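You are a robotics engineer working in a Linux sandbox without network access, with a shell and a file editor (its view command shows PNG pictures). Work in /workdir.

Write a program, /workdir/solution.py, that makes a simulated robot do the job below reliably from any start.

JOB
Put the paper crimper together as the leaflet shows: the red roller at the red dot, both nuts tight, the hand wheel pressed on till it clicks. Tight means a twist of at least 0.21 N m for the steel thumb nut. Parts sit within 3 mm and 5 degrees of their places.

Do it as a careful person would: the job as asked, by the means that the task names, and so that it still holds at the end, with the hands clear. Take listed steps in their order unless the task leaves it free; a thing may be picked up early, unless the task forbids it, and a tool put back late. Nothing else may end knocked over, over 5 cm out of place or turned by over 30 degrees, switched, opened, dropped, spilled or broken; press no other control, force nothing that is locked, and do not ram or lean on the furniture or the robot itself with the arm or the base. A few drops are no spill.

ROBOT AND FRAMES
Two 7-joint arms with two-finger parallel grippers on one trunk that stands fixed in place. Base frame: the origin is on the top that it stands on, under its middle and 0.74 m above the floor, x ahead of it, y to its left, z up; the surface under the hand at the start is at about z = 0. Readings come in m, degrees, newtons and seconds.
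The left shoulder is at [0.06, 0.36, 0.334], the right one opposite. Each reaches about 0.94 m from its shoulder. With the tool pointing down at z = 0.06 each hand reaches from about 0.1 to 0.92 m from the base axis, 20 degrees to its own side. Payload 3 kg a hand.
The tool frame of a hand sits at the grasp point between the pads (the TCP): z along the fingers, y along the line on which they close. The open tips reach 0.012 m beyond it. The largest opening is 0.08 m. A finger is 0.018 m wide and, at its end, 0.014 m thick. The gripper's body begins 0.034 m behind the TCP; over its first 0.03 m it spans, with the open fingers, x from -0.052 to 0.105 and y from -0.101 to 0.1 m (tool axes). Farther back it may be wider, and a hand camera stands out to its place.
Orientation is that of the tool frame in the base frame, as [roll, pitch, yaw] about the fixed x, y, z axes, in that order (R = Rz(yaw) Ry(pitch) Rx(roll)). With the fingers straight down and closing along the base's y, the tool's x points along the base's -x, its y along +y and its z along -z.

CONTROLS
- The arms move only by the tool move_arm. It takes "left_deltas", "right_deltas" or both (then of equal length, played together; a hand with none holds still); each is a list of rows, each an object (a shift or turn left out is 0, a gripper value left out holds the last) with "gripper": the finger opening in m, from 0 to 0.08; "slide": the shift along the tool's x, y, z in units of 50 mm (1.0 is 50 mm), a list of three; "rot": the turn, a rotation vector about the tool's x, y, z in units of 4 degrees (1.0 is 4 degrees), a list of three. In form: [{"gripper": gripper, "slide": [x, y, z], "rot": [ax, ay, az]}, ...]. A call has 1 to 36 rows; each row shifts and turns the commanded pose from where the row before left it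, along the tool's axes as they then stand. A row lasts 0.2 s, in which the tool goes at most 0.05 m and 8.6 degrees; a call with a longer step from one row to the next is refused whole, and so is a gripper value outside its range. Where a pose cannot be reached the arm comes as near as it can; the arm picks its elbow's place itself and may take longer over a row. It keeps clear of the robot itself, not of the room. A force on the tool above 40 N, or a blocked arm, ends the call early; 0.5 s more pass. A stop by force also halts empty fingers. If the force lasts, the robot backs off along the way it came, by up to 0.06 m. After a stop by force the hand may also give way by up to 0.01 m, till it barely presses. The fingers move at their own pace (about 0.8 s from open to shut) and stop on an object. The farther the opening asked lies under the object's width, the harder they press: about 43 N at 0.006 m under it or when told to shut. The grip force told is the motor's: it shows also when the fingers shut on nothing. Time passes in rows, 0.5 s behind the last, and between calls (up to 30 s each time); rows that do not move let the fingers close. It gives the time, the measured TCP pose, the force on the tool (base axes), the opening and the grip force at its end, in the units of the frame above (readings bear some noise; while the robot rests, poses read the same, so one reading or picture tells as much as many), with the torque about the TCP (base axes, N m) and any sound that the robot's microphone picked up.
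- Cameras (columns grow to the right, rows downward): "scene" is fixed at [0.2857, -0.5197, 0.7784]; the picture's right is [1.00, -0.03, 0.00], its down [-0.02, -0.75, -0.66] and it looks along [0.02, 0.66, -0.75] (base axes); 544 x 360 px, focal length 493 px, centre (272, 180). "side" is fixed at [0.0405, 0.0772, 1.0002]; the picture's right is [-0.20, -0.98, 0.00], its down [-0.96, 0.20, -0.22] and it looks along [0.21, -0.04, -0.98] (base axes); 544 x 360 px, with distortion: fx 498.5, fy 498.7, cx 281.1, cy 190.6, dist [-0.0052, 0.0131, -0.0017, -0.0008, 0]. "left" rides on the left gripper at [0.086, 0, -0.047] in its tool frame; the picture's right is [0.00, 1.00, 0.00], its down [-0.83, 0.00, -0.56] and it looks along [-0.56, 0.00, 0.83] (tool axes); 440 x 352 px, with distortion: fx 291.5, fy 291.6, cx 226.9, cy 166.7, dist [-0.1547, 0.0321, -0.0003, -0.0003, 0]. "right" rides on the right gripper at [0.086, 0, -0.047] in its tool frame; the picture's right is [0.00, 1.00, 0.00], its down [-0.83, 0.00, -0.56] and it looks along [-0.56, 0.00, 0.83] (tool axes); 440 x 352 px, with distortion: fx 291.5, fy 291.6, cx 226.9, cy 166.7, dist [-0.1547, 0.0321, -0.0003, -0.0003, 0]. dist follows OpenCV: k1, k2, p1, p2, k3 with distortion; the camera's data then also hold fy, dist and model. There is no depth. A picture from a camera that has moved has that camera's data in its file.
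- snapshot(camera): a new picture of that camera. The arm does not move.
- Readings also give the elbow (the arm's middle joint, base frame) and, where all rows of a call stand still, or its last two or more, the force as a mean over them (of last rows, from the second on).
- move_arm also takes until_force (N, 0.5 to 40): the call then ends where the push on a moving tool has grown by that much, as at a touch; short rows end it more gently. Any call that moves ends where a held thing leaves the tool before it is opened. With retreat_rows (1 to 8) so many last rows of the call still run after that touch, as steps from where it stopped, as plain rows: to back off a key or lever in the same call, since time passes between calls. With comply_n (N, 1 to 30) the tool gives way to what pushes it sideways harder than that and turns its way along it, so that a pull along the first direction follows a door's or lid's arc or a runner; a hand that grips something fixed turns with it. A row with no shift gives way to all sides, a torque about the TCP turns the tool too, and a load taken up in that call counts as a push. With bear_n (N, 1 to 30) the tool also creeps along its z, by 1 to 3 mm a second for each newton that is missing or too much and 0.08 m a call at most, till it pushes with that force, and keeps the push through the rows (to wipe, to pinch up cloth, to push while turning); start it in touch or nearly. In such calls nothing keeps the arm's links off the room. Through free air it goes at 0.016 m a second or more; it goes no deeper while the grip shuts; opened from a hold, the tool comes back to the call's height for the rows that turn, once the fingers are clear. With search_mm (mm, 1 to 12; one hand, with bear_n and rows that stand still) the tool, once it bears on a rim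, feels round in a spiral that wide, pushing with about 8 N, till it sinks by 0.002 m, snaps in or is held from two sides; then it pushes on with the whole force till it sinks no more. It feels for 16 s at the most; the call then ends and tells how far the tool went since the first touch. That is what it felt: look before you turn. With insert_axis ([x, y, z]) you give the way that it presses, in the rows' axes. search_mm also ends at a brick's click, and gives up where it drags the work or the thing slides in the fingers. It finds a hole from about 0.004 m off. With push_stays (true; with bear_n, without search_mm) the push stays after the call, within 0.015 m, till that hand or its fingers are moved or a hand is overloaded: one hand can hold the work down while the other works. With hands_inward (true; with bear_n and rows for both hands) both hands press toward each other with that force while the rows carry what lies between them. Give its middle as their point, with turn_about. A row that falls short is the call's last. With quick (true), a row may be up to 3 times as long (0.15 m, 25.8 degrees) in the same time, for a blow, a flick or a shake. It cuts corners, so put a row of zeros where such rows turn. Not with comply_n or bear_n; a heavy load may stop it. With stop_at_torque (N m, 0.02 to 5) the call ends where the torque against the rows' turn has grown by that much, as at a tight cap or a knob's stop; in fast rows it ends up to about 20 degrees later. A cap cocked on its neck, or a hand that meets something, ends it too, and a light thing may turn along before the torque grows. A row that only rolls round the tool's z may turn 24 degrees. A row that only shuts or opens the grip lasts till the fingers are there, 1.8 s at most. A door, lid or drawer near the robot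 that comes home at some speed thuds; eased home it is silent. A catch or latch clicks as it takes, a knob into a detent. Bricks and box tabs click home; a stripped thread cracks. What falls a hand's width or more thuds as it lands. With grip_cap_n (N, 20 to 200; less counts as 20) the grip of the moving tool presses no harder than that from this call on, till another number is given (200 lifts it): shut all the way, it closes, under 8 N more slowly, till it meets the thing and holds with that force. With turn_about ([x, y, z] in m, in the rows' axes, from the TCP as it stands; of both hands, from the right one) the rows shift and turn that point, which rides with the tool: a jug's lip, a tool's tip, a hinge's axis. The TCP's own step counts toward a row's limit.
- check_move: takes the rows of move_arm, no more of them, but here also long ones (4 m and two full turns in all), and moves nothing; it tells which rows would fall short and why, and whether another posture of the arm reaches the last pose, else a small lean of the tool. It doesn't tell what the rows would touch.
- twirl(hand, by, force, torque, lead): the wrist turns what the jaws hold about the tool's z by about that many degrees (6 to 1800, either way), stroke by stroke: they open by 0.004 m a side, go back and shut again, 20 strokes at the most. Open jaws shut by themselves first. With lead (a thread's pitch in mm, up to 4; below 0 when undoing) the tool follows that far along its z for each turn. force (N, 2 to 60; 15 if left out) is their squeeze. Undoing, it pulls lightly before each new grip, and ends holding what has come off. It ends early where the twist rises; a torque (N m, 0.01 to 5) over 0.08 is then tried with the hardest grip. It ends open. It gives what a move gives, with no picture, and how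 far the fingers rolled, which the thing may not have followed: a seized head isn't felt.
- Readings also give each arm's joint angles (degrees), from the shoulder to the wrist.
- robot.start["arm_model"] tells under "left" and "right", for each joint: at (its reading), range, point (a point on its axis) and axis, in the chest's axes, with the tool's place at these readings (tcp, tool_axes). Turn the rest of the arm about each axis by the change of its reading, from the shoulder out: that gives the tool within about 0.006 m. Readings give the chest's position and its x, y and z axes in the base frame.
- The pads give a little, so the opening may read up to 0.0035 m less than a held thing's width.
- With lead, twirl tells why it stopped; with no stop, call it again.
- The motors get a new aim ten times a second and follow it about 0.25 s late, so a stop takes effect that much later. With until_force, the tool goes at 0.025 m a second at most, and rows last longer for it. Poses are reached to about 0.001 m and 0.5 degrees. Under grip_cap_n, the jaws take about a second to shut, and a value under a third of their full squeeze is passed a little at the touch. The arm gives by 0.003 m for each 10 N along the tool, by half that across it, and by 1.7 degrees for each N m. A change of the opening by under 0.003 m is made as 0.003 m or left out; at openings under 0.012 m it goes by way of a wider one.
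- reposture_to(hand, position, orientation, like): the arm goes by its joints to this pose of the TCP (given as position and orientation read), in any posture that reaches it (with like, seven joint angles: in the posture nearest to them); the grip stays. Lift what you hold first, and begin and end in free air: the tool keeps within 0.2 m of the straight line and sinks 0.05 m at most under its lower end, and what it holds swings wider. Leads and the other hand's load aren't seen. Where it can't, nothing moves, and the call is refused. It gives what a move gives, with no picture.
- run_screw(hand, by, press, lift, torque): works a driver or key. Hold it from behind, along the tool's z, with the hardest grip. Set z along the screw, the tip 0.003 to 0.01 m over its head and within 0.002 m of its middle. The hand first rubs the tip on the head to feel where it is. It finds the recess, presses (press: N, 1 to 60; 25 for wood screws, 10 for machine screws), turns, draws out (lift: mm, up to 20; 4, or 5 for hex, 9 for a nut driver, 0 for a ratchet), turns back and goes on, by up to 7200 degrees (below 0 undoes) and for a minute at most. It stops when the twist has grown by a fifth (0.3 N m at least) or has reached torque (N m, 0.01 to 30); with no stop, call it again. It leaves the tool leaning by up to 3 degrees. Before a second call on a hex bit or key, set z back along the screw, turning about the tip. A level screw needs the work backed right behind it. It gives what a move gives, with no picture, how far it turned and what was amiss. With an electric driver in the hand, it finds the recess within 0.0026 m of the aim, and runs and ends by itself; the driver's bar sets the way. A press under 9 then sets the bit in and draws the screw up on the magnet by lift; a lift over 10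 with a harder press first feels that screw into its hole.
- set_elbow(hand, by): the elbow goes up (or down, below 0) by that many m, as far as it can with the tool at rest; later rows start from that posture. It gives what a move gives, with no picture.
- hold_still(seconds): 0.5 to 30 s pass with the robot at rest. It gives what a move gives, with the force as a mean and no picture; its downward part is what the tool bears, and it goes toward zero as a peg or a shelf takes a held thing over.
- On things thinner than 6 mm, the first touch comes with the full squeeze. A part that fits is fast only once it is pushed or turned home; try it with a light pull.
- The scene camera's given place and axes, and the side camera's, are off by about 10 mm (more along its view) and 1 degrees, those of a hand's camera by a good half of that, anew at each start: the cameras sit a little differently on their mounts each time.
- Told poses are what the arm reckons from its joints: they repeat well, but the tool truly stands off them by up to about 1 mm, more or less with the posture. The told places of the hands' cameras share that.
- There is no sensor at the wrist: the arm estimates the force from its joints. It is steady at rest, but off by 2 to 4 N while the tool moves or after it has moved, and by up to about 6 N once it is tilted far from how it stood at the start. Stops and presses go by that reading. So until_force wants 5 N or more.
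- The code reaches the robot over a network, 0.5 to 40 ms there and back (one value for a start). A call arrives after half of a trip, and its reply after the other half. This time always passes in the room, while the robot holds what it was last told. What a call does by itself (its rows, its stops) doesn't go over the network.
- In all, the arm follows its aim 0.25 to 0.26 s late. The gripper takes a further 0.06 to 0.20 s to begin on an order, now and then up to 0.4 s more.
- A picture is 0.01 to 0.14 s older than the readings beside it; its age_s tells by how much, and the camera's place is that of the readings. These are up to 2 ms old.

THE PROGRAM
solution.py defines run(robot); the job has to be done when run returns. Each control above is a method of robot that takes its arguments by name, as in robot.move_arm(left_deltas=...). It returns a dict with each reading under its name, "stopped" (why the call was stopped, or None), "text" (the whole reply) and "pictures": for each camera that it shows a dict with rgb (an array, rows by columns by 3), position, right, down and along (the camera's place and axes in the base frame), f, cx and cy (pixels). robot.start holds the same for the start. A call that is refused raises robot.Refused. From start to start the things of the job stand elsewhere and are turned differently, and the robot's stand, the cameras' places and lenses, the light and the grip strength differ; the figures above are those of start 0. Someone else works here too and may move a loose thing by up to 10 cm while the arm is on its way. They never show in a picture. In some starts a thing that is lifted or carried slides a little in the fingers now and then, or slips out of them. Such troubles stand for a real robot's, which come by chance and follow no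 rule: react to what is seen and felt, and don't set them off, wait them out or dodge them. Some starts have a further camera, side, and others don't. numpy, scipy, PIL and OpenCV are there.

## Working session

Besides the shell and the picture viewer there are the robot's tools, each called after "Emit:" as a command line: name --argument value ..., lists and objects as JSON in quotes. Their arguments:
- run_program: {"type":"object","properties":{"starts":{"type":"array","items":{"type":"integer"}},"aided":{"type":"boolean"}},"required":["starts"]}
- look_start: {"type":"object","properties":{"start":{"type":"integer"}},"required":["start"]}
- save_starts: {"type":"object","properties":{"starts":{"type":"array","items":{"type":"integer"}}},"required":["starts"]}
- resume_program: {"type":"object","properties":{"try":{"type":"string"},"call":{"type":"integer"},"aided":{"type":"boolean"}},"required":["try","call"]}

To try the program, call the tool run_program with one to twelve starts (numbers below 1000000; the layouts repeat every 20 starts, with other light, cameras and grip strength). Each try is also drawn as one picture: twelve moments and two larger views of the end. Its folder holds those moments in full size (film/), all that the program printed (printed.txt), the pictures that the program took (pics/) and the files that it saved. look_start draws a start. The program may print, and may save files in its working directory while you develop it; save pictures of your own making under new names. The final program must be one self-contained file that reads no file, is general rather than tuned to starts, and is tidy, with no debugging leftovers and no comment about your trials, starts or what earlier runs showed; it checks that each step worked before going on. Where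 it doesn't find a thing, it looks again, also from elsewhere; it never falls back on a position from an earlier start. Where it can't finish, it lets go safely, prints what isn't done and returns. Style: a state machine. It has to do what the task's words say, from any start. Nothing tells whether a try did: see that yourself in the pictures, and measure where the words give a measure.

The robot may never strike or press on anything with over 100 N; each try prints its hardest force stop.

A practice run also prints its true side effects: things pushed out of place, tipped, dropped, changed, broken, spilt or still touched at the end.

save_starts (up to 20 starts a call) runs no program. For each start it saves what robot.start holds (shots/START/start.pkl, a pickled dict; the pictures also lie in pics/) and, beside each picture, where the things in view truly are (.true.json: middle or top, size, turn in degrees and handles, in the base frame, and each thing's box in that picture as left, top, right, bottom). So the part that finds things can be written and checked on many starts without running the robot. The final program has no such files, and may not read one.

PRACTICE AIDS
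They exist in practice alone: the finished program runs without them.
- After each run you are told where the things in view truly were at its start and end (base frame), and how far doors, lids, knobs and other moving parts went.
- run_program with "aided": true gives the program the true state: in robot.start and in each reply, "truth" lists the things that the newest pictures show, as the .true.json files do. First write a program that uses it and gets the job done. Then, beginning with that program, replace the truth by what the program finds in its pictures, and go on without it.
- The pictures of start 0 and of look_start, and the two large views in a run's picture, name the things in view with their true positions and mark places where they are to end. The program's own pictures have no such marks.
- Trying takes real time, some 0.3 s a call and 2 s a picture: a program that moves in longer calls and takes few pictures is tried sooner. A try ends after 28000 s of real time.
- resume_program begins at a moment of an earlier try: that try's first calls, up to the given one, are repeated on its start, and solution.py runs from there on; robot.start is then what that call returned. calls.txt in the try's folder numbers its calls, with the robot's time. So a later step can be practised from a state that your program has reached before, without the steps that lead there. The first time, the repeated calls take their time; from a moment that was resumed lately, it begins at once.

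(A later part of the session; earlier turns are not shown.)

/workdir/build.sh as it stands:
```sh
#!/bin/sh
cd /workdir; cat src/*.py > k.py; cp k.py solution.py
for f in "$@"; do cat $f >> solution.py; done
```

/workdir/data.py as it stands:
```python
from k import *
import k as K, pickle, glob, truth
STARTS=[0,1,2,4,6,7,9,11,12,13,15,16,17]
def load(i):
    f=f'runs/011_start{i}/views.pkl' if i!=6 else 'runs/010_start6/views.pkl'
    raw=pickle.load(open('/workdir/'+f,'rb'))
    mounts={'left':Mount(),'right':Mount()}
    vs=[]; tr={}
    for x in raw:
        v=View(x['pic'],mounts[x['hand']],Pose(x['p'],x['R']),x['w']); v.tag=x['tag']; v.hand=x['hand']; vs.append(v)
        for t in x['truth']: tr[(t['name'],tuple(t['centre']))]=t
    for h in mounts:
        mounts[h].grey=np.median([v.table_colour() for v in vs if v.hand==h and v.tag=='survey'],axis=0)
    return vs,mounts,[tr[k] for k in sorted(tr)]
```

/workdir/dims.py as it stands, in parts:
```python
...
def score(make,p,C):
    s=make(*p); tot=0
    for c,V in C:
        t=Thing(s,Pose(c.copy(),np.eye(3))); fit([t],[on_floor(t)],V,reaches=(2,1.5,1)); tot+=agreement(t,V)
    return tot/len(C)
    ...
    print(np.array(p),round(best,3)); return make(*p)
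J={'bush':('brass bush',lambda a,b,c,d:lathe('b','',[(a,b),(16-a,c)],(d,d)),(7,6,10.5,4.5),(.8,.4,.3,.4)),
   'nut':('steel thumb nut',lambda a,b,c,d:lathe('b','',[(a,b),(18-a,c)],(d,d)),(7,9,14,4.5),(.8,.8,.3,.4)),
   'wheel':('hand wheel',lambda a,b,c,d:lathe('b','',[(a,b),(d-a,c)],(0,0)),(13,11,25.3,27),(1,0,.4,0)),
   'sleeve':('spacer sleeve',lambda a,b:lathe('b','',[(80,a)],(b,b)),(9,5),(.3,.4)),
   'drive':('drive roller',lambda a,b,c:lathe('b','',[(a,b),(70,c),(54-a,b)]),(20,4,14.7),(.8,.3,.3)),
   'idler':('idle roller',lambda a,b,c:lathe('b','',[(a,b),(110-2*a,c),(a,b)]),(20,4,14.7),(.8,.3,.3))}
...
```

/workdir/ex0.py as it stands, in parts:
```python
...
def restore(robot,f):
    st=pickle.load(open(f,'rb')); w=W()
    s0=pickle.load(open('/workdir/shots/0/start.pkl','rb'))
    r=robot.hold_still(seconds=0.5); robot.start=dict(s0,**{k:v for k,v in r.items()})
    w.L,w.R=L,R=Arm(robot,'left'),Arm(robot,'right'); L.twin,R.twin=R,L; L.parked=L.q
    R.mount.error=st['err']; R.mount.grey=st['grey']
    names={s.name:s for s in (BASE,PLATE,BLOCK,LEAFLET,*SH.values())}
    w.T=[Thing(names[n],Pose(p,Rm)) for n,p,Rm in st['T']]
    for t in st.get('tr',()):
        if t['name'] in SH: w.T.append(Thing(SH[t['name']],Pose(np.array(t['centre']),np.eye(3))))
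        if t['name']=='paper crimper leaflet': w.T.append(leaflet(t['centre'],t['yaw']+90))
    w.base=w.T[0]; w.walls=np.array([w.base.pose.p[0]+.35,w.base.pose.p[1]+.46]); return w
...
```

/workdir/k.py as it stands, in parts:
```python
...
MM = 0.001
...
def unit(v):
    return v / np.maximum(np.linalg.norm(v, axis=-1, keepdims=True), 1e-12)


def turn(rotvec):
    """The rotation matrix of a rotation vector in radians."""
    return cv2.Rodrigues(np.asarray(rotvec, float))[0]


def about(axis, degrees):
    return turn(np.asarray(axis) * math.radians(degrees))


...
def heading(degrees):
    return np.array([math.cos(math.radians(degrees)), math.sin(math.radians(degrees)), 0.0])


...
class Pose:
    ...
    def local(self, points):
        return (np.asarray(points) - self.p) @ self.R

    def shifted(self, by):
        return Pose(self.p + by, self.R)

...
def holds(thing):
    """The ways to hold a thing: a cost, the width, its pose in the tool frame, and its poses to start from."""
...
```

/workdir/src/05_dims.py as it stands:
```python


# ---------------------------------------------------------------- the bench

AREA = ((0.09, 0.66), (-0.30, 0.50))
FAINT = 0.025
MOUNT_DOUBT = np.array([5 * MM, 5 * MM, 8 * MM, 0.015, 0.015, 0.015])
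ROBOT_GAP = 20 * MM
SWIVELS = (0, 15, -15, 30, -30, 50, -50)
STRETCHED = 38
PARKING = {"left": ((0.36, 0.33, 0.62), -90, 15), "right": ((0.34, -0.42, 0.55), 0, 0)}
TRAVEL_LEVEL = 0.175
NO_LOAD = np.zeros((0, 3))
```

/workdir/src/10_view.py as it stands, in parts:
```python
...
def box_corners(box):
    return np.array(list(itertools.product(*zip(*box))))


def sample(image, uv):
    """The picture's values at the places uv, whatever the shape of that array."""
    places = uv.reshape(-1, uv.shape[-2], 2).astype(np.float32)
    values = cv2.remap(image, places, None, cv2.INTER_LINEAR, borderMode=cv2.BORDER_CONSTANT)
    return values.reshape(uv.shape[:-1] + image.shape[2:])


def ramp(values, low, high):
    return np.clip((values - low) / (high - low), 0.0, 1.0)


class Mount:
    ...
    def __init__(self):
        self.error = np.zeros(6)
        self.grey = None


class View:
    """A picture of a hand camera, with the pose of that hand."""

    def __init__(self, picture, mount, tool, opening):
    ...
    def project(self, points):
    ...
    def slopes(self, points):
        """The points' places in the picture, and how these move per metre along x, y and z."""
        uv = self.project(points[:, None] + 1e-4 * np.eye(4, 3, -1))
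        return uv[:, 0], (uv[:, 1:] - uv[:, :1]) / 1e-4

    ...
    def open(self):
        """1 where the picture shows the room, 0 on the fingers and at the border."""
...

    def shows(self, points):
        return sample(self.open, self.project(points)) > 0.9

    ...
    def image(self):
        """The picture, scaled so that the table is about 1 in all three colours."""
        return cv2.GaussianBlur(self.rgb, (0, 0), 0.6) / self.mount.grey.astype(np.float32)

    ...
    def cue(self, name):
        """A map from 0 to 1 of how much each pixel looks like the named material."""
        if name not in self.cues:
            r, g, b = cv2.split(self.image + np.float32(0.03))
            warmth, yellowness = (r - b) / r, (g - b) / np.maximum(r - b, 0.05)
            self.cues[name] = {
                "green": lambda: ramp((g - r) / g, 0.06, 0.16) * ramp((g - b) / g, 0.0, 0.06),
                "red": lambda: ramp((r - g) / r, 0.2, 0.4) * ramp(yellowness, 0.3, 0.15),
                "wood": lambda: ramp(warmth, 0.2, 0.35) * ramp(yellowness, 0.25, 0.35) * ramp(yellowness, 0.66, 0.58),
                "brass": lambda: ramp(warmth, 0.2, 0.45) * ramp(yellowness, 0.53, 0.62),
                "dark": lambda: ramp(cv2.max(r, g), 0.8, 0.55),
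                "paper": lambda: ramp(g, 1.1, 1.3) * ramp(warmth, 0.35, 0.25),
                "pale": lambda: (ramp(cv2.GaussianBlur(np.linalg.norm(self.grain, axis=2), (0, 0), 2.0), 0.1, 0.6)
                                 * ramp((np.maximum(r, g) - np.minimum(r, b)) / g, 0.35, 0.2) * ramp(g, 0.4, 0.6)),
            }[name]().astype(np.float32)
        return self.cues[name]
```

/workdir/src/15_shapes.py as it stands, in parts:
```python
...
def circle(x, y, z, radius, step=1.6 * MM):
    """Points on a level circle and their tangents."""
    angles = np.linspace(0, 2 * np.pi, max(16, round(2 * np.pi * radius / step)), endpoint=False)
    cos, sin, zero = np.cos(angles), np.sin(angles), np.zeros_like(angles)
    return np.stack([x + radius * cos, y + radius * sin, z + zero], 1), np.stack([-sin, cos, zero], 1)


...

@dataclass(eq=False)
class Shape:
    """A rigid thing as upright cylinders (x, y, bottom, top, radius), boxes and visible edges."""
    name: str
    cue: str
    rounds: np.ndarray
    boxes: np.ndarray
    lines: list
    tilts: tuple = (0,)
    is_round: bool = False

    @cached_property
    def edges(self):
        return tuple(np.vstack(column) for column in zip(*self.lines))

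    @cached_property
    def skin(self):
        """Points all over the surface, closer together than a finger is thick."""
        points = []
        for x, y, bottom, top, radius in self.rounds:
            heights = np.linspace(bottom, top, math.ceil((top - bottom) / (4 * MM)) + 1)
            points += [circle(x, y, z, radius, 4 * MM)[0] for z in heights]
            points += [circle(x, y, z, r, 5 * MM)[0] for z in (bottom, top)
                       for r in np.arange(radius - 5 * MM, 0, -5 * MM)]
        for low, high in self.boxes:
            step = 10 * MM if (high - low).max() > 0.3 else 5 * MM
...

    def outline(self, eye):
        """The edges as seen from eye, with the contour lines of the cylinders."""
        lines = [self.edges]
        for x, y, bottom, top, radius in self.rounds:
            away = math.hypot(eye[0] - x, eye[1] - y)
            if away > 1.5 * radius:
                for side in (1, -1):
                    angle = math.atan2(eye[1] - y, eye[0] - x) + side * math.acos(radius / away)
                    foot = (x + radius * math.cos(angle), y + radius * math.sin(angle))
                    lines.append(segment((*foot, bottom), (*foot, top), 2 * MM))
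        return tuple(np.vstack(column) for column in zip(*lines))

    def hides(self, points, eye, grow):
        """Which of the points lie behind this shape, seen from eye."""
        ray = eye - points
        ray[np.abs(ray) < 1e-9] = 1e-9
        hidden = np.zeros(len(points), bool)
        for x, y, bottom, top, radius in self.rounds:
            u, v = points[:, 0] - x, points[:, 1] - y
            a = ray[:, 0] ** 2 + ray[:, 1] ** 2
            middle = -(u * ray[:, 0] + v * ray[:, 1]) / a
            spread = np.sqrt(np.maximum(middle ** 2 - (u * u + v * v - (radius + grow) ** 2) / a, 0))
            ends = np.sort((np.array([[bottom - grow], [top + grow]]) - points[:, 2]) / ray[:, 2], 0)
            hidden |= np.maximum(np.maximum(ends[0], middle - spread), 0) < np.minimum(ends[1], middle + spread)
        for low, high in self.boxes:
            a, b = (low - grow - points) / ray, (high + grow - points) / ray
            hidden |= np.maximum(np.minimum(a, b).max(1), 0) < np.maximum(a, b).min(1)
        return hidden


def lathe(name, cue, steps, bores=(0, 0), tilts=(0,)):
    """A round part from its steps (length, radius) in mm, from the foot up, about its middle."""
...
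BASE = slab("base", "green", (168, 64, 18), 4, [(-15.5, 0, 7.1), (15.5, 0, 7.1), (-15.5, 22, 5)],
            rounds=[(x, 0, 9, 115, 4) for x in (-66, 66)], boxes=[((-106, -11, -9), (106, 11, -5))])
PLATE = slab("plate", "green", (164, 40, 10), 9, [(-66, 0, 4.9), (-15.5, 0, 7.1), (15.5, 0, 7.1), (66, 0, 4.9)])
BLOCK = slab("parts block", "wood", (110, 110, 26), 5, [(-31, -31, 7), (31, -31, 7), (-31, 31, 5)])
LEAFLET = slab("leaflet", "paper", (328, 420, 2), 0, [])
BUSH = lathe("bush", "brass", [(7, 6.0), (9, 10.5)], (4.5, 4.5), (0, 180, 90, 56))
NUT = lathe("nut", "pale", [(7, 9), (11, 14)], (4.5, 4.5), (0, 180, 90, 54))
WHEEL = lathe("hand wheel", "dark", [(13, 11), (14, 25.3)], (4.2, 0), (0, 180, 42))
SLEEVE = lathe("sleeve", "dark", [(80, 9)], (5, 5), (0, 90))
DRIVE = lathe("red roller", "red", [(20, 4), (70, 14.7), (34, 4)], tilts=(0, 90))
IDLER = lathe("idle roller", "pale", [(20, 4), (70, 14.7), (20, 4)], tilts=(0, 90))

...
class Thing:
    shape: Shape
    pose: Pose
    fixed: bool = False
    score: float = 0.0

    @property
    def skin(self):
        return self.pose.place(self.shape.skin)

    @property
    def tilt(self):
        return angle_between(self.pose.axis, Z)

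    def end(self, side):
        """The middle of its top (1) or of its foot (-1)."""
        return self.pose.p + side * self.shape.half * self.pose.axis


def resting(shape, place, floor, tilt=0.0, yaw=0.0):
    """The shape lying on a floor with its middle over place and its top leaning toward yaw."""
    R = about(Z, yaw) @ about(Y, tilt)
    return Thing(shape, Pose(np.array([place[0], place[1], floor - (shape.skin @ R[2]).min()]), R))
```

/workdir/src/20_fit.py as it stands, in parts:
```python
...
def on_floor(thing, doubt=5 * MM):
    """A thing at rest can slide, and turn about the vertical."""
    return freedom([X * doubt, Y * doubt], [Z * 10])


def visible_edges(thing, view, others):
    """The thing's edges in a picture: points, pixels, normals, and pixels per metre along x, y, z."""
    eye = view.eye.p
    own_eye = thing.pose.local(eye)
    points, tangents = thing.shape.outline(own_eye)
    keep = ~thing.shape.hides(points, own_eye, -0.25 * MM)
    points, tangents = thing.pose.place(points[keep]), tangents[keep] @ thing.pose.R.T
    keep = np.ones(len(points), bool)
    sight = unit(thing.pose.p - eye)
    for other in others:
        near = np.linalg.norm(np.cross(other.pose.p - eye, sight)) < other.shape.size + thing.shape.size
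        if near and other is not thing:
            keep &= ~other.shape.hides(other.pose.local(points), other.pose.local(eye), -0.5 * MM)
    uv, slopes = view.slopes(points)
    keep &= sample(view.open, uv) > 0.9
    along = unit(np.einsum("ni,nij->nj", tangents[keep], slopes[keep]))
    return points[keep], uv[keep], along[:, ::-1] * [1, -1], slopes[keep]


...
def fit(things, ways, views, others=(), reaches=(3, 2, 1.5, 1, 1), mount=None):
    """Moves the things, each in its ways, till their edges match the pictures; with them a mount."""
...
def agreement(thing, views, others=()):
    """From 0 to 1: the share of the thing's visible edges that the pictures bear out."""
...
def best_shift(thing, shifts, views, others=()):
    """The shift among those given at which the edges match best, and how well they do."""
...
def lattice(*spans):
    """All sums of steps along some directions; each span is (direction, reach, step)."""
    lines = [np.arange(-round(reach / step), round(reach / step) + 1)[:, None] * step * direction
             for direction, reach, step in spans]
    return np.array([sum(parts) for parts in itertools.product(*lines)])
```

View /workdir/v/m.png

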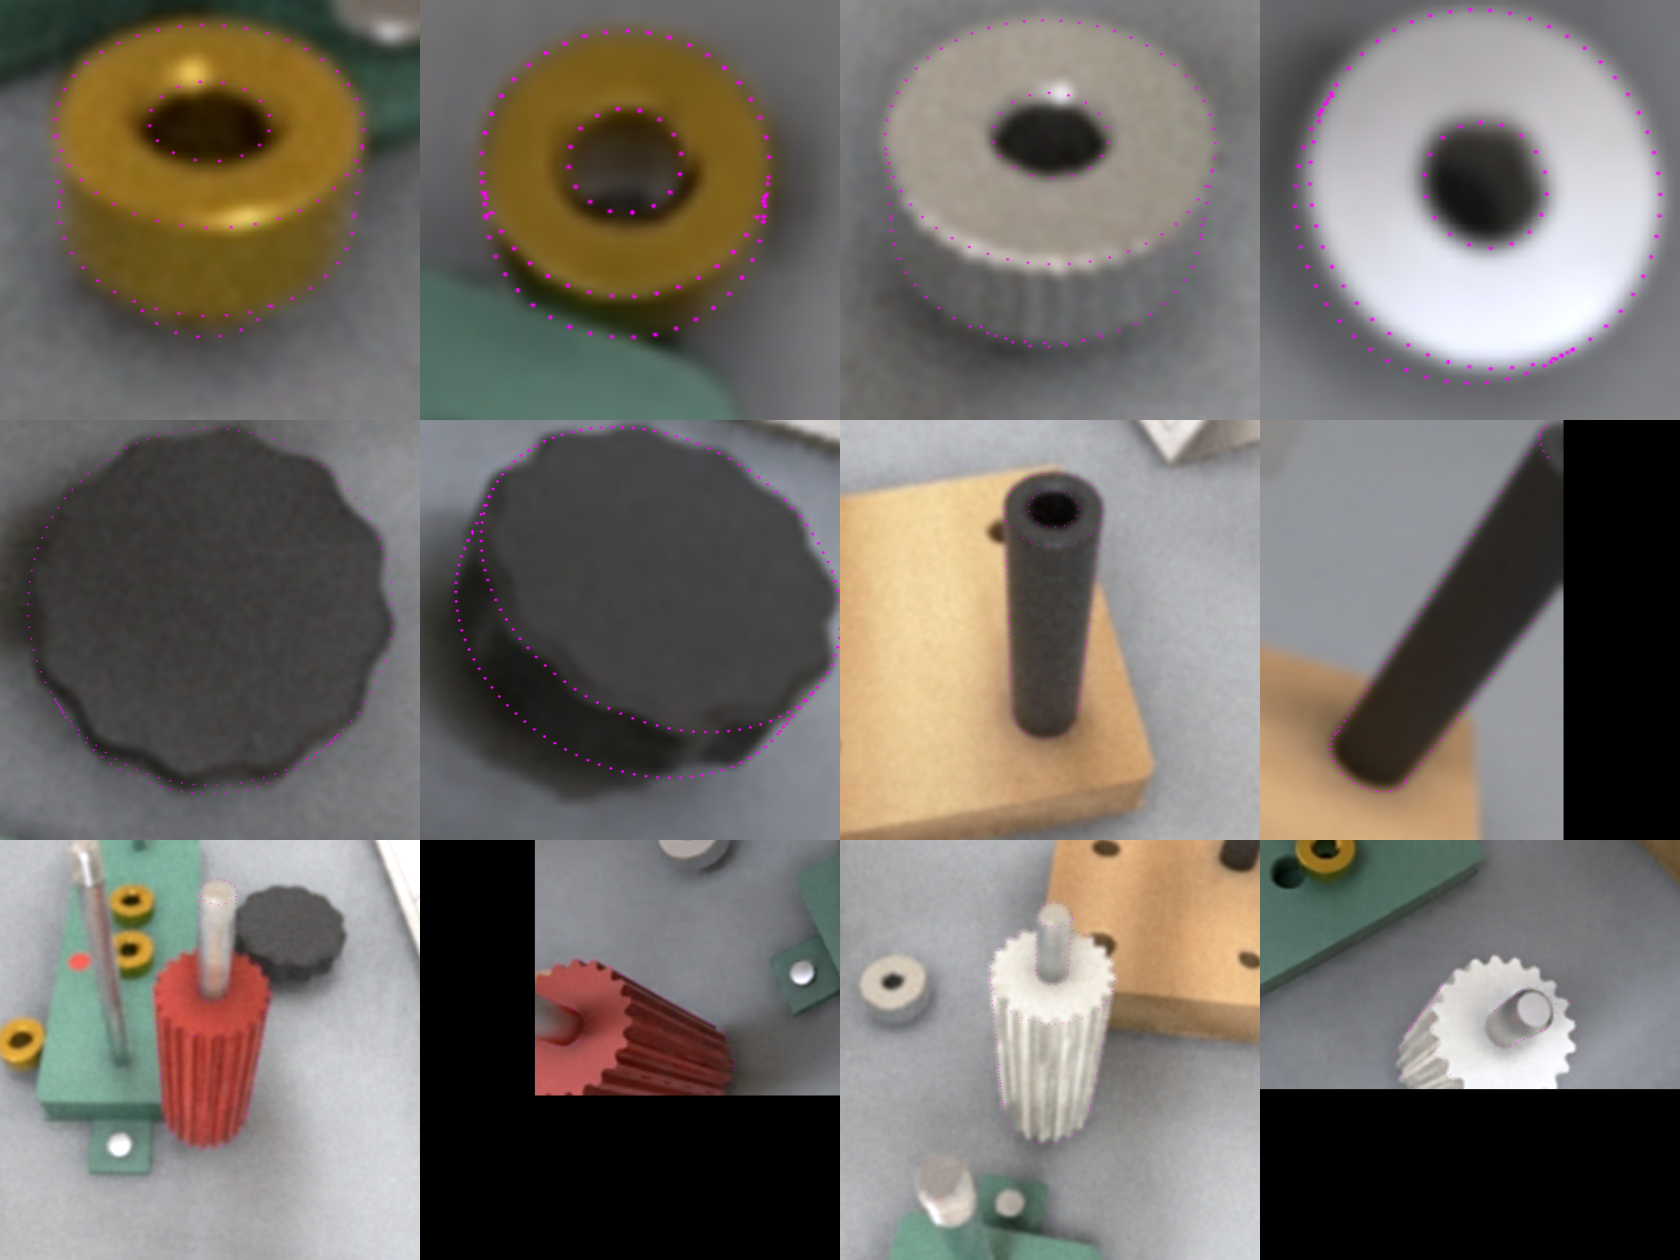

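```bash
cd /workdir && python3 - <<'EOF'
s=open('src/15_shapes.py').read()
i=s.index('BUSH = lathe'); j=s.index('@dataclass(eq=False)\nclass Thing')
s=s[:i]+'''BUSH = lathe("bush", "brass", [(7, 5.9), (9, 10.4)], (4.4, 4.4), (0, 180, 90, 57))
NUT = lathe("nut", "pale", [(7.5, 8.2), (10.5, 13.7)], (4.5, 4.5), (0, 180, 90, 54))
BRASS_NUT = replace(NUT, name="brass nut", cue="brass", tilts=(0,))
WHEEL = lathe("hand wheel", "dark", [(15, 11), (12, 25)], (4.2, 0), (0, 180, 47))
SLEEVE = lathe("sleeve", "dark", [(80, 8.8)], (4.5, 4.5), (0, 90))
DRIVE = lathe("red roller", "red", [(20, 4), (70, 15), (34, 4)], tilts=(0, 90, 180))
IDLER = lathe("idle roller", "pale", [(20, 4), (70, 15), (20, 4)], tilts=(0, 90))


'''+s[j:]
s=s.replace('''    def outline(self, eye):''','''    @cached_property
    def body(self):
        """The outer corners of the cylinders and boxes, each part by itself."""
        return ([np.vstack([circle(x, y, z, radius, 1.0)[0] for z in (bottom, top)])
                 for x, y, bottom, top, radius in self.rounds] + [box_corners(box) for box in self.boxes])

    def outline(self, eye):''')
open('src/15_shapes.py','w').write(s)
s=open('src/10_view.py').read()
s=s.replace('ramp(yellowness, 0.53, 0.62)','ramp(yellowness, 0.57, 0.65)').replace('''                "paper": lambda: ramp(g, 1.1, 1.3) * ramp(warmth, 0.35, 0.25),
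''','''                "busy": lambda: ramp(cv2.GaussianBlur(np.linalg.norm(self.grain, axis=2), (0, 0), 4.0), 0.15, 0.4),
''')
s=s.replace('''    def shows(self''','''    def open_without(self, things, grow=2):
        """As open, and 0 on the things too, with a border of that many pixels."""
        mask = self.open.copy()
        for thing in things:
            for part in thing.shape.body:
                points = thing.pose.place(part)
                if len(part) == 8 and thing.shape.size > 0.2:
                    points = thing.skin[::7]
                points = points[self.eye.local(points)[:, 2] > 0.02]
                if len(points) > 2:
                    outline = cv2.convexHull(self.project(points).round().astype(np.int32))
                    cv2.fillConvexPoly(mask, outline, 0)
                    cv2.polylines(mask, [outline], True, 0, 2 * grow)
        return mask

    def shows(self''')
open('src/10_view.py','w').write(s)
EOF
cat > src/25_find.py <<'EOF'


# ---------------------------------------------------------------- finding things

CELL = 2.5 * MM
GRID = np.stack(np.meshgrid(np.arange(*AREA[0], CELL), np.arange(*AREA[1], CELL), [0.0], indexing="ij"), -1)[:, :, 0]
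FLOORS = {BUSH: (0, 10, 18, 26), NUT: (0, 10, 18, 26), WHEEL: (0, 10, 18), SLEEVE: (0, 18, 26),
          DRIVE: (0, 4, 6.5), IDLER: (0, 4, 6.5), BRASS_NUT: (0,)}


def consensus(views, cue, heights, known=(), grid=GRID):
    """Maps of the bench, one for each height: how much the pictures agree on that material there."""
    total, seen = np.zeros((2, len(heights), *grid.shape[:2]), np.float32)
    for view in views:
        shown = view.open_without(known)
        layers = np.dstack([shown * view.cue(cue), shown])
        for i, height in enumerate(heights):
            votes = sample(layers, view.project(grid + height * Z))
            total[i] += votes[..., 0]
            seen[i] += votes[..., 1]
    return total / (seen + 0.5)


def rectangles(material, half, count):
    """The best rectangular patches of a map that have these half sides: (match, place, yaw)."""
    material = material.copy()
    reach = math.ceil((np.linalg.norm(half) + 12 * MM) / CELL)
    offsets = np.stack(np.mgrid[-reach:reach + 1, -reach:reach + 1], -1) * CELL
    for _ in range(count):
        best = (-1.0,)
        for yaw in range(0, 180, 4):
            beyond = (np.abs(offsets @ about(Z, yaw)[:2, :2]) - half).max(-1)
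            inside, around = beyond < 0, (beyond > 3 * MM) & (beyond < 12 * MM)
            match = cv2.filter2D(material, -1, inside / inside.sum() - 0.7 * around / around.sum(),
                                 borderType=cv2.BORDER_CONSTANT)
            best = max(best, (match.max(), np.unravel_index(match.argmax(), match.shape), yaw))
        match, cell, yaw = best
        if match < 0.2:
            return
        yield match, GRID[cell], yaw
        material[(np.abs((GRID - GRID[cell]) @ about(Z, yaw))[..., :2] < half + 5 * MM).all(-1)] = 0


def guess_slabs(views, shape, known=(), count=1):
    """First guesses of a flat shape's pose on the table."""
    material = consensus(views, shape.cue, [2 * shape.boxes[0, 1, 2]], known)[0]
    return [resting(shape, place, 0.0, yaw=yaw) for _, place, yaw in rectangles(material, shape.boxes[0, 1, :2], count)]


def peaks(material, width, count):
    """The places of a map's highest hills of about that width."""
    smooth = cv2.GaussianBlur(material, (0, 0), 0.25 * width / CELL)
    tops = np.argwhere((smooth == ndimage.maximum_filter(smooth, round(width / CELL))) & (smooth > 0.25))
    return [GRID[tuple(cell)] for cell in sorted(tops, key=lambda cell: -smooth[tuple(cell)])[:count]]


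def guess_rounds(views, shape, known, count):
    """First guesses of a round shape's pose: for each likely place, the ways it may lie there."""
    alike = [thing for thing in known if shape.cue in (thing.shape.cue, "pale") and thing.shape not in (BASE, PLATE, BLOCK)
             or thing.shape is LEAFLET]
    if shape.half < 0.03:
        heights = np.array(FLOORS[shape]) * MM + 1.6 * shape.half
        places = peaks(consensus(views, shape.cue, heights, alike).max(0), 2 * shape.radius, count)
        return [[resting(shape, place, 0.0, tilt, yaw) for tilt in shape.tilts
                 for yaw in (range(0, 360, 20) if tilt % 180 else [0])] for place in places]
    maps = consensus(views, shape.cue, [shape.radius, 0.04, 0.06, 0.08], alike)
    guesses = [[resting(shape, place, 0.0, tilt) for tilt in shape.tilts if tilt != 90]
               for place in peaks(maps[1:].mean(0), 2 * shape.radius, count)]
    bottom, top = shape.rounds[shape.rounds[:, 4].argmax(), 2:4]
    for _, place, yaw in rectangles(maps[0], np.array([(top - bottom) / 2, shape.radius]), count // 2):
        guesses.append([resting(shape, place - (top + bottom) / 2 * heading(way), 0.0, 90, way)
                        for way in yaw + np.array([-4, 0, 4, 176, 180, 184])])
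    return guesses


def best_views(thing, views, others, count):
    """The pictures that show most of the thing, and largest."""
    views = [view for view in views if view.shows(thing.skin[::9]).any()]
    worth = [len(visible_edges(thing, view, others)[0]) / np.linalg.norm(view.eye.p - thing.pose.p) for view in views]
    return [views[i] for i in np.argsort(worth)[::-1][:count] if worth[i] > 0]


def colouring(thing, views, others):
    """From 0 to 1: how much of the thing's thickest part has the colour of its material."""
    x, y, bottom, top, radius = thing.shape.rounds[thing.shape.rounds[:, 4].argmax()]
    heights = np.linspace(bottom, top, 7)[1:-1]
    points = thing.pose.place(np.vstack([circle(x, y, z, 0.75 * radius, 1.0)[0] for z in heights]))
    votes = [[0.0]]
    for view in views:
        keep = view.shows(points) & ~behind(points, view, others, thing)
        votes.append(sample(view.cue(thing.shape.cue), view.project(points))[keep])
    return np.concatenate(votes).mean()


def overlaps(thing, others):
    """Whether a good part of the thing would lie inside another."""
    points = thing.pose.p + 0.8 * (thing.skin[::3] - thing.pose.p)
    return any(other.shape.holds(other.pose.local(points)).mean() > 0.15 for other in others if other is not thing)


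def settle(guesses, views, known):
    """Fits the guesses for one place to the pictures and gives the best, with its score."""
    views = best_views(guesses[0], views, known, 6)
    if not views:
        return None
    shape = guesses[0].shape
    sideways = lattice((X, 7.5 * MM, 1.5 * MM), (Y, 7.5 * MM, 1.5 * MM))
    shifts = np.vstack([sideways + floor * MM * Z for floor in FLOORS[shape]])
    tried = []
    for guess in guesses:
        shift, match = best_shift(guess, shifts, views, known)
        tried.append((match, Thing(shape, guess.pose.shifted(shift))))
    tried.sort(key=lambda pair: -pair[0])
    finalists = list({round(thing.tilt): thing for _, thing in tried[::-1]}.values()) + [thing for _, thing in tried[1:3]]
    for thing in finalists:
        fit([thing], [on_floor(thing)], views, known, (2, 1.5, 1, 1))
        thing.score = agreement(thing, views, known) * min(1.0, 2 * colouring(thing, views, known))
    return max(finalists, key=lambda thing: thing.score)


def find_rounds(views, shape, known, count):
    """Up to count things of a round shape besides those known, best first."""
    rivals = [BRASS_NUT] if shape is BUSH else []
    candidates = []
    for guesses in guess_rounds(views, shape, known, count + 5):
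        things = [settle(guesses, views, known)] + [settle([resting(rival, guesses[0].pose.p, 0.0)], views, known)
                                                    for rival in rivals]
        candidates += [thing for thing in things if thing]
    found = []
    for thing in sorted(candidates, key=lambda thing: -thing.score):
        if thing.score > BELIEF and not overlaps(thing, known + found):
            found.append(thing)
    return [thing for thing in found if thing.shape is shape][:count]


def line_match(views, points, direction, known=()):
    """How well the pictures show an edge along direction, for each row of points."""
    total, seen = np.zeros((2, *points.shape[:-2]))
    for view in views:
        uv = view.project(points)
        along = unit(view.project(points + MM * direction) - uv)
        grain = sample(view.grain, uv)
        shown = sample(view.open_without(known), uv) * (view.eye.local(points)[..., 2] > 0.05)
        total += (shown * (grain[..., 0] * (along[..., 1] ** 2 - along[..., 0] ** 2)
                           - 2 * grain[..., 1] * along[..., 0] * along[..., 1])).sum(-1)
        seen += shown.sum(-1)
    return total / (seen + 0.3 * points.shape[-2])


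def first_hill(values):
    """The index of the first hill that is nearly as high as the highest."""
    first = np.argmax(values > 0.6 * values.max())
    return first + np.argmax(values[first:first + 4])


def find_leaflet(views, base, known):
    """The easel behind the base, by its foot line and its two side edges."""
    starts = base.pose.p * (1, 1, 0) + np.arange(0.07, 0.3, MM)[:, None] * X
    yaws = np.arange(-8.0, 8.1, 0.5)
    along = np.array([heading(90 + yaw) for yaw in yaws])[:, None, None]
    match = line_match(views, starts[:, None] + np.linspace(-0.14, 0.14, 30)[:, None] * along, along, known)
    step = first_hill(match.max(0))
    R = about(Z, yaws[match[:, step].argmax()]) @ about(Y, LEAFLET_LEAN - 90)
    length, width = 2 * LEAFLET.boxes[0, 1, :2]
    feet = starts[step] + np.arange(-width, width, MM)[:, None] * R[:, 1]
    sides = line_match(views, feet[:, None] + np.linspace(0.0, 0.15, 25)[:, None] * R[:, 0], R[:, 0], known)
    apart = round(width / MM)
    sides = ndimage.maximum_filter1d(sides, 5)
    middle = feet[(sides[apart:] + sides[:-apart]).argmax() + apart // 2]
    return Thing(LEAFLET, Pose(middle + length / 2 * R[:, 0], R), score=match[:, step].max())


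def find_wall(views, known):
    """The y of the foot of the wall on the left, as far out as the table can be seen."""
    ys = np.arange(AREA[1][1] - 0.03, AREA[1][1] + 0.2, MM)
    match = line_match(views, ys[:, None, None] * Y + np.linspace(0.2, 0.6, 40)[:, None] * X, X, known)
    return ys[first_hill(match)], match.max()


def find_clutter(views, known):
    """Points of whatever else stands on the bench: all pictures show something unknown there."""
    grid = GRID[::3, ::3]
    heights = np.arange(0.015, 0.14, 0.015)
    busy = consensus(views, "busy", heights, known, grid) > 0.6
    solid = ndimage.binary_opening(np.logical_and.accumulate(busy), np.ones((1, 2, 2)))
    return np.vstack([grid[layer] + (height + rise) * Z for layer, height in zip(solid, heights) for rise in (0, 0.012)])
EOF
cat >> src/05_dims.py <<'EOF'
BELIEF = 0.25
LEAFLET_LEAN = 36
EOF
python3 - <<'EOF'
s=open('/workdir/src/20_fit.py').read()
i=s.index('    keep = np.ones(len(points), bool)'); j=s.index('    along = unit(np.einsum')
s=s[:i]+'''    uv, slopes = view.slopes(points)
    keep = (sample(view.open, uv) > 0.9) & ~behind(points, view, others, thing)
'''+s[j:]
s=s.replace('''def visible_edges(''','''def behind(points, view, others, thing):
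    """Which of the thing's points the other things hide in a picture."""
    eye = view.eye.p
    hidden = np.zeros(len(points), bool)
    others = [other for other in others if other is not thing]
    offsets = np.array([other.pose.p for other in others]).reshape(-1, 3) - eye
    sight = thing.pose.p - eye
    gaps = np.linalg.norm(offsets - np.clip(offsets @ sight / (sight @ sight), 0, 1)[:, None] * sight, axis=1)
    for other, gap in zip(others, gaps):
        if gap < other.shape.size + thing.shape.size:
            hidden |= other.shape.hides(other.pose.local(points), other.pose.local(eye), -0.5 * MM)
    return hidden


def visible_edges(''')
s=s.replace('''    eye = view.eye.p
    own_eye = thing.pose.local(eye)
''','''    own_eye = thing.pose.local(view.eye.p)
''')
open('/workdir/src/20_fit.py','w').write(s)
s=open('/workdir/src/15_shapes.py').read()
s=s.replace('''    def hides(self''','''    def holds(self, points):
        """Which of the points lie inside this shape."""
        inside = ((points[:, None] > self.boxes[:, 0]) & (points[:, None] < self.boxes[:, 1])).all(2).any(1)
        for x, y, bottom, top, radius in self.rounds:
            inside |= (np.hypot(points[:, 0] - x, points[:, 1] - y) < radius) & (bottom < points[:, 2]) & (points[:, 2] < top)
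        return inside

    def hides(self''')
open('/workdir/src/15_shapes.py','w').write(s)
s=open('/workdir/src/10_view.py').read()
s=s.replace('''    places = uv.reshape(-1, uv.shape[-2], 2).astype(np.float32)
''','''    if not uv.size:
        return np.zeros(uv.shape[:-1] + image.shape[2:])
    places = uv.reshape(-1, uv.shape[-2], 2).astype(np.float32)
''')
s=s.replace('''    @property
    def eye(self):
        return self.told @ Pose(self.mount.error[:3], turn(self.mount.error[3:]))
''','''    @property
    def eye(self):
        return self.told @ self.mount.pose
''').replace('''        self.error = np.zeros(6)
        self.grey = None
''','''        self.error = np.zeros(6)
        self.grey = None

    @property
    def pose(self):
        return Pose(self.error[:3], turn(self.error[3:]))
''')
open('/workdir/src/10_view.py','w').write(s)
EOF
./build.sh; cat > t6.py <<'EOF'
from data import *
import time,sys
np.set_printoptions(precision=0,suppress=True,linewidth=200)
cal=pickle.load(open('cal.pkl','rb')); N={'base':BASE,'plate':PLATE,'parts block':BLOCK}
SH={'brass bush':BUSH,'steel thumb nut':NUT,'hand wheel':WHEEL,'spacer sleeve':SLEEVE,'drive roller':DRIVE,'idle roller':IDLER,'paper crimper leaflet':LEAFLET}
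for i in map(int,sys.argv[1:]):
    vs,m,tr=load(i); sv=[v for v in vs if v.tag=='survey']; t0=time.time()
    for h in m: m[h].error=cal[i,h][0]
    T=[Thing(N[n],Pose(p,R)) for n,p,R in cal[i,'right'][1]]
    T.append(find_leaflet(sv,T[0],T)); wall=find_wall(sv,T)
    for shape,n in ((DRIVE,1),(SLEEVE,2),(WHEEL,1),(IDLER,1),(BUSH,4),(NUT,2)):
        T+=find_rounds(sv,shape,T,n)
    cl=find_clutter(sv,T)
    s=f'{i} t{time.time()-t0:.0f} wall {wall[0]*1e3:.0f} {wall[1]:.2f} clutter {len(cl)} |'
    used=[]
    for t in T[4:]:
        c=[x for x in tr if SH.get(x['name']) is t.shape]; x=min(c,key=lambda x:np.linalg.norm(x['centre']-t.pose.p)); e=(t.pose.p-x['centre'])*1e3; used.append(x)
        bad=np.abs(e).max()>2.2 or abs(t.tilt-x['tilt'])>5 and t.shape is not LEAFLET
        s+=f" {t.shape.name[:4]} {t.score:.2f}"+(f" !!{t.pose.p*1e3} e{e} t{t.tilt:.0f}/{x['tilt']}" if bad else '')
    s+=' MISSING '+str([(x['name'],x['centre']) for x in tr if x['name'] in SH and x not in used])
    print(s.replace(' MISSING []',''),flush=True)
    pickle.dump(([(t.shape.name,t.pose.p,t.pose.R) for t in T],wall[0],cl),open(f'v/found{i}.pkl','wb'))
EOF
export OMP_NUM_THREADS=1 OPENBLAS_NUM_THREADS=1; (python3 t6.py 0 1 2 4 6 7 > o1 2>&1 & python3 t6.py 9 11 12 13 15 16 17 > o2 2>&1; wait); cat o1 o2
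```

```text
0 t94 wall 532 0.63 clutter 2406 | leaf 0.73 red  0.64 slee 0.86 slee 0.81 hand 0.56 idle 0.51 bush 0.73 bush 0.71 nut 0.74 nut 0.66 MISSING [('brass bush', [0.299, 0.037, 0.026]), ('brass bush', [0.312, 0.104, 0.026])]
1 t92 wall 583 0.49 clutter 1792 | leaf 0.69 red  0.61 slee 0.75 slee 0.74 hand 0.56 idle 0.52 bush 0.75 bush 0.73 bush 0.73 bush 0.61 nut 0.70 nut 0.31 !![ 378. -293.   12.] e[  37. -236.    3.] t54/0 MISSING [('steel thumb nut', [0.279, 0.287, 0.009])]
2 t86 wall 533 0.49 clutter 1118 | leaf 0.65 red  0.66 slee 0.77 slee 0.77 hand 0.55 idle 0.57 bush 0.74 bush 0.73 bush 0.66 nut 0.65 nut 0.62 MISSING [('brass bush', [0.41, 0.109, 0.026])]
4 t51 wall 534 0.54 clutter 932 | leaf 0.62 !![647.  83. 133.] e[-2. -3. -0.] t54/0 red  0.63 slee 0.87 slee 0.82 hand 0.56 idle 0.49 bush 0.76 bush 0.74 bush 0.74 nut 0.70 nut 0.61 MISSING [('brass bush', [0.39, 0.14, 0.026])]
6 t56 wall 533 0.57 clutter 1388 | leaf 0.70 red  0.67 slee 0.87 slee 0.83 hand 0.56 idle 0.46 bush 0.74 bush 0.72 bush 0.66 nut 0.70 nut 0.61 MISSING [('brass bush', [0.339, 0.073, 0.026])]
7 t81 wall 533 0.46 clutter 996 | leaf 0.63 !![642.  66. 133.] e[ 1. -4. -0.] t54/0 red  0.51 slee 0.82 slee 0.81 hand 0.57 idle 0.48 bush 0.70 bush 0.68 bush 0.68 bush 0.67 nut 0.64 nut 0.62
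9 t98 wall 632 0.42 clutter 2590 | leaf 0.47 !![637. 176. 133.] e[-2.  1. -0.] t54/0 red  0.46 slee 0.83 slee 0.74 hand 0.49 idle 0.54 bush 0.73 bush 0.69 bush 0.32 !![455.  18.   8.] e[-2. -1. -2.] t0/90 nut 0.68 nut 0.67 MISSING [('brass bush', [0.407, 0.181, 0.026])]
11 t89 wall 533 0.49 clutter 822 | leaf 0.54 !![640.  -8. 133.] e[ 3.  0. -0.] t54/0 red  0.58 slee 0.81 slee 0.81 hand 0.54 idle 0.53 bush 0.74 bush 0.72 bush 0.67 bush 0.48 nut 0.70 nut 0.59
12 t87 wall 531 0.51 clutter 1076 | leaf 0.61 !![645.  -4. 133.] e[ 0. -3. -0.] t54/0 red  0.68 slee 0.86 slee 0.80 hand 0.58 idle 0.53 bush 0.73 bush 0.73 bush 0.72 bush 0.50 nut 0.66 nut 0.66
13 t52 wall 582 0.46 clutter 1822 | leaf 0.60 !![647. 131. 133.] e[-1. -2. -0.] t54/0 red  0.64 slee 0.85 slee 0.82 hand 0.55 idle 0.50 bush 0.75 bush 0.70 bush 0.66 bush 0.62 nut 0.68 nut 0.33 !![ 441. -289.    9.] e[ 127. -185.    0.] t0/0 MISSING [('steel thumb nut', [0.265, 0.251, 0.009])]
15 t59 wall 581 0.50 clutter 2198 | leaf 0.45 !![643. 244. 133.] e[ 5. -4. -0.] t54/0 red  0.59 slee 0.79 slee 0.77 hand 0.58 idle 0.54 bush 0.76 bush 0.69 bush 0.69 bush 0.48 nut 0.66 nut 0.54
16 t91 wall 583 0.49 clutter 5120 | leaf 0.65 !![595. -77. 133.] e[   6. -211.   -0.] t54/0 red  0.71 slee 0.88 slee 0.81 hand 0.56 idle 0.52 bush 0.75 bush 0.72 bush 0.60 bush 0.59 nut 0.67 nut 0.31 !![ 394. -292.    9.] e[ 162. -203.    0.] t180/0
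17 t81 wall 532 0.47 clutter 1104 | leaf 0.59 red  0.67 slee 0.87 slee 0.83 hand 0.56 idle 0.48 bush 0.77 bush 0.72 bush 0.65 bush 0.48 nut 0.69 nut 0.66
```

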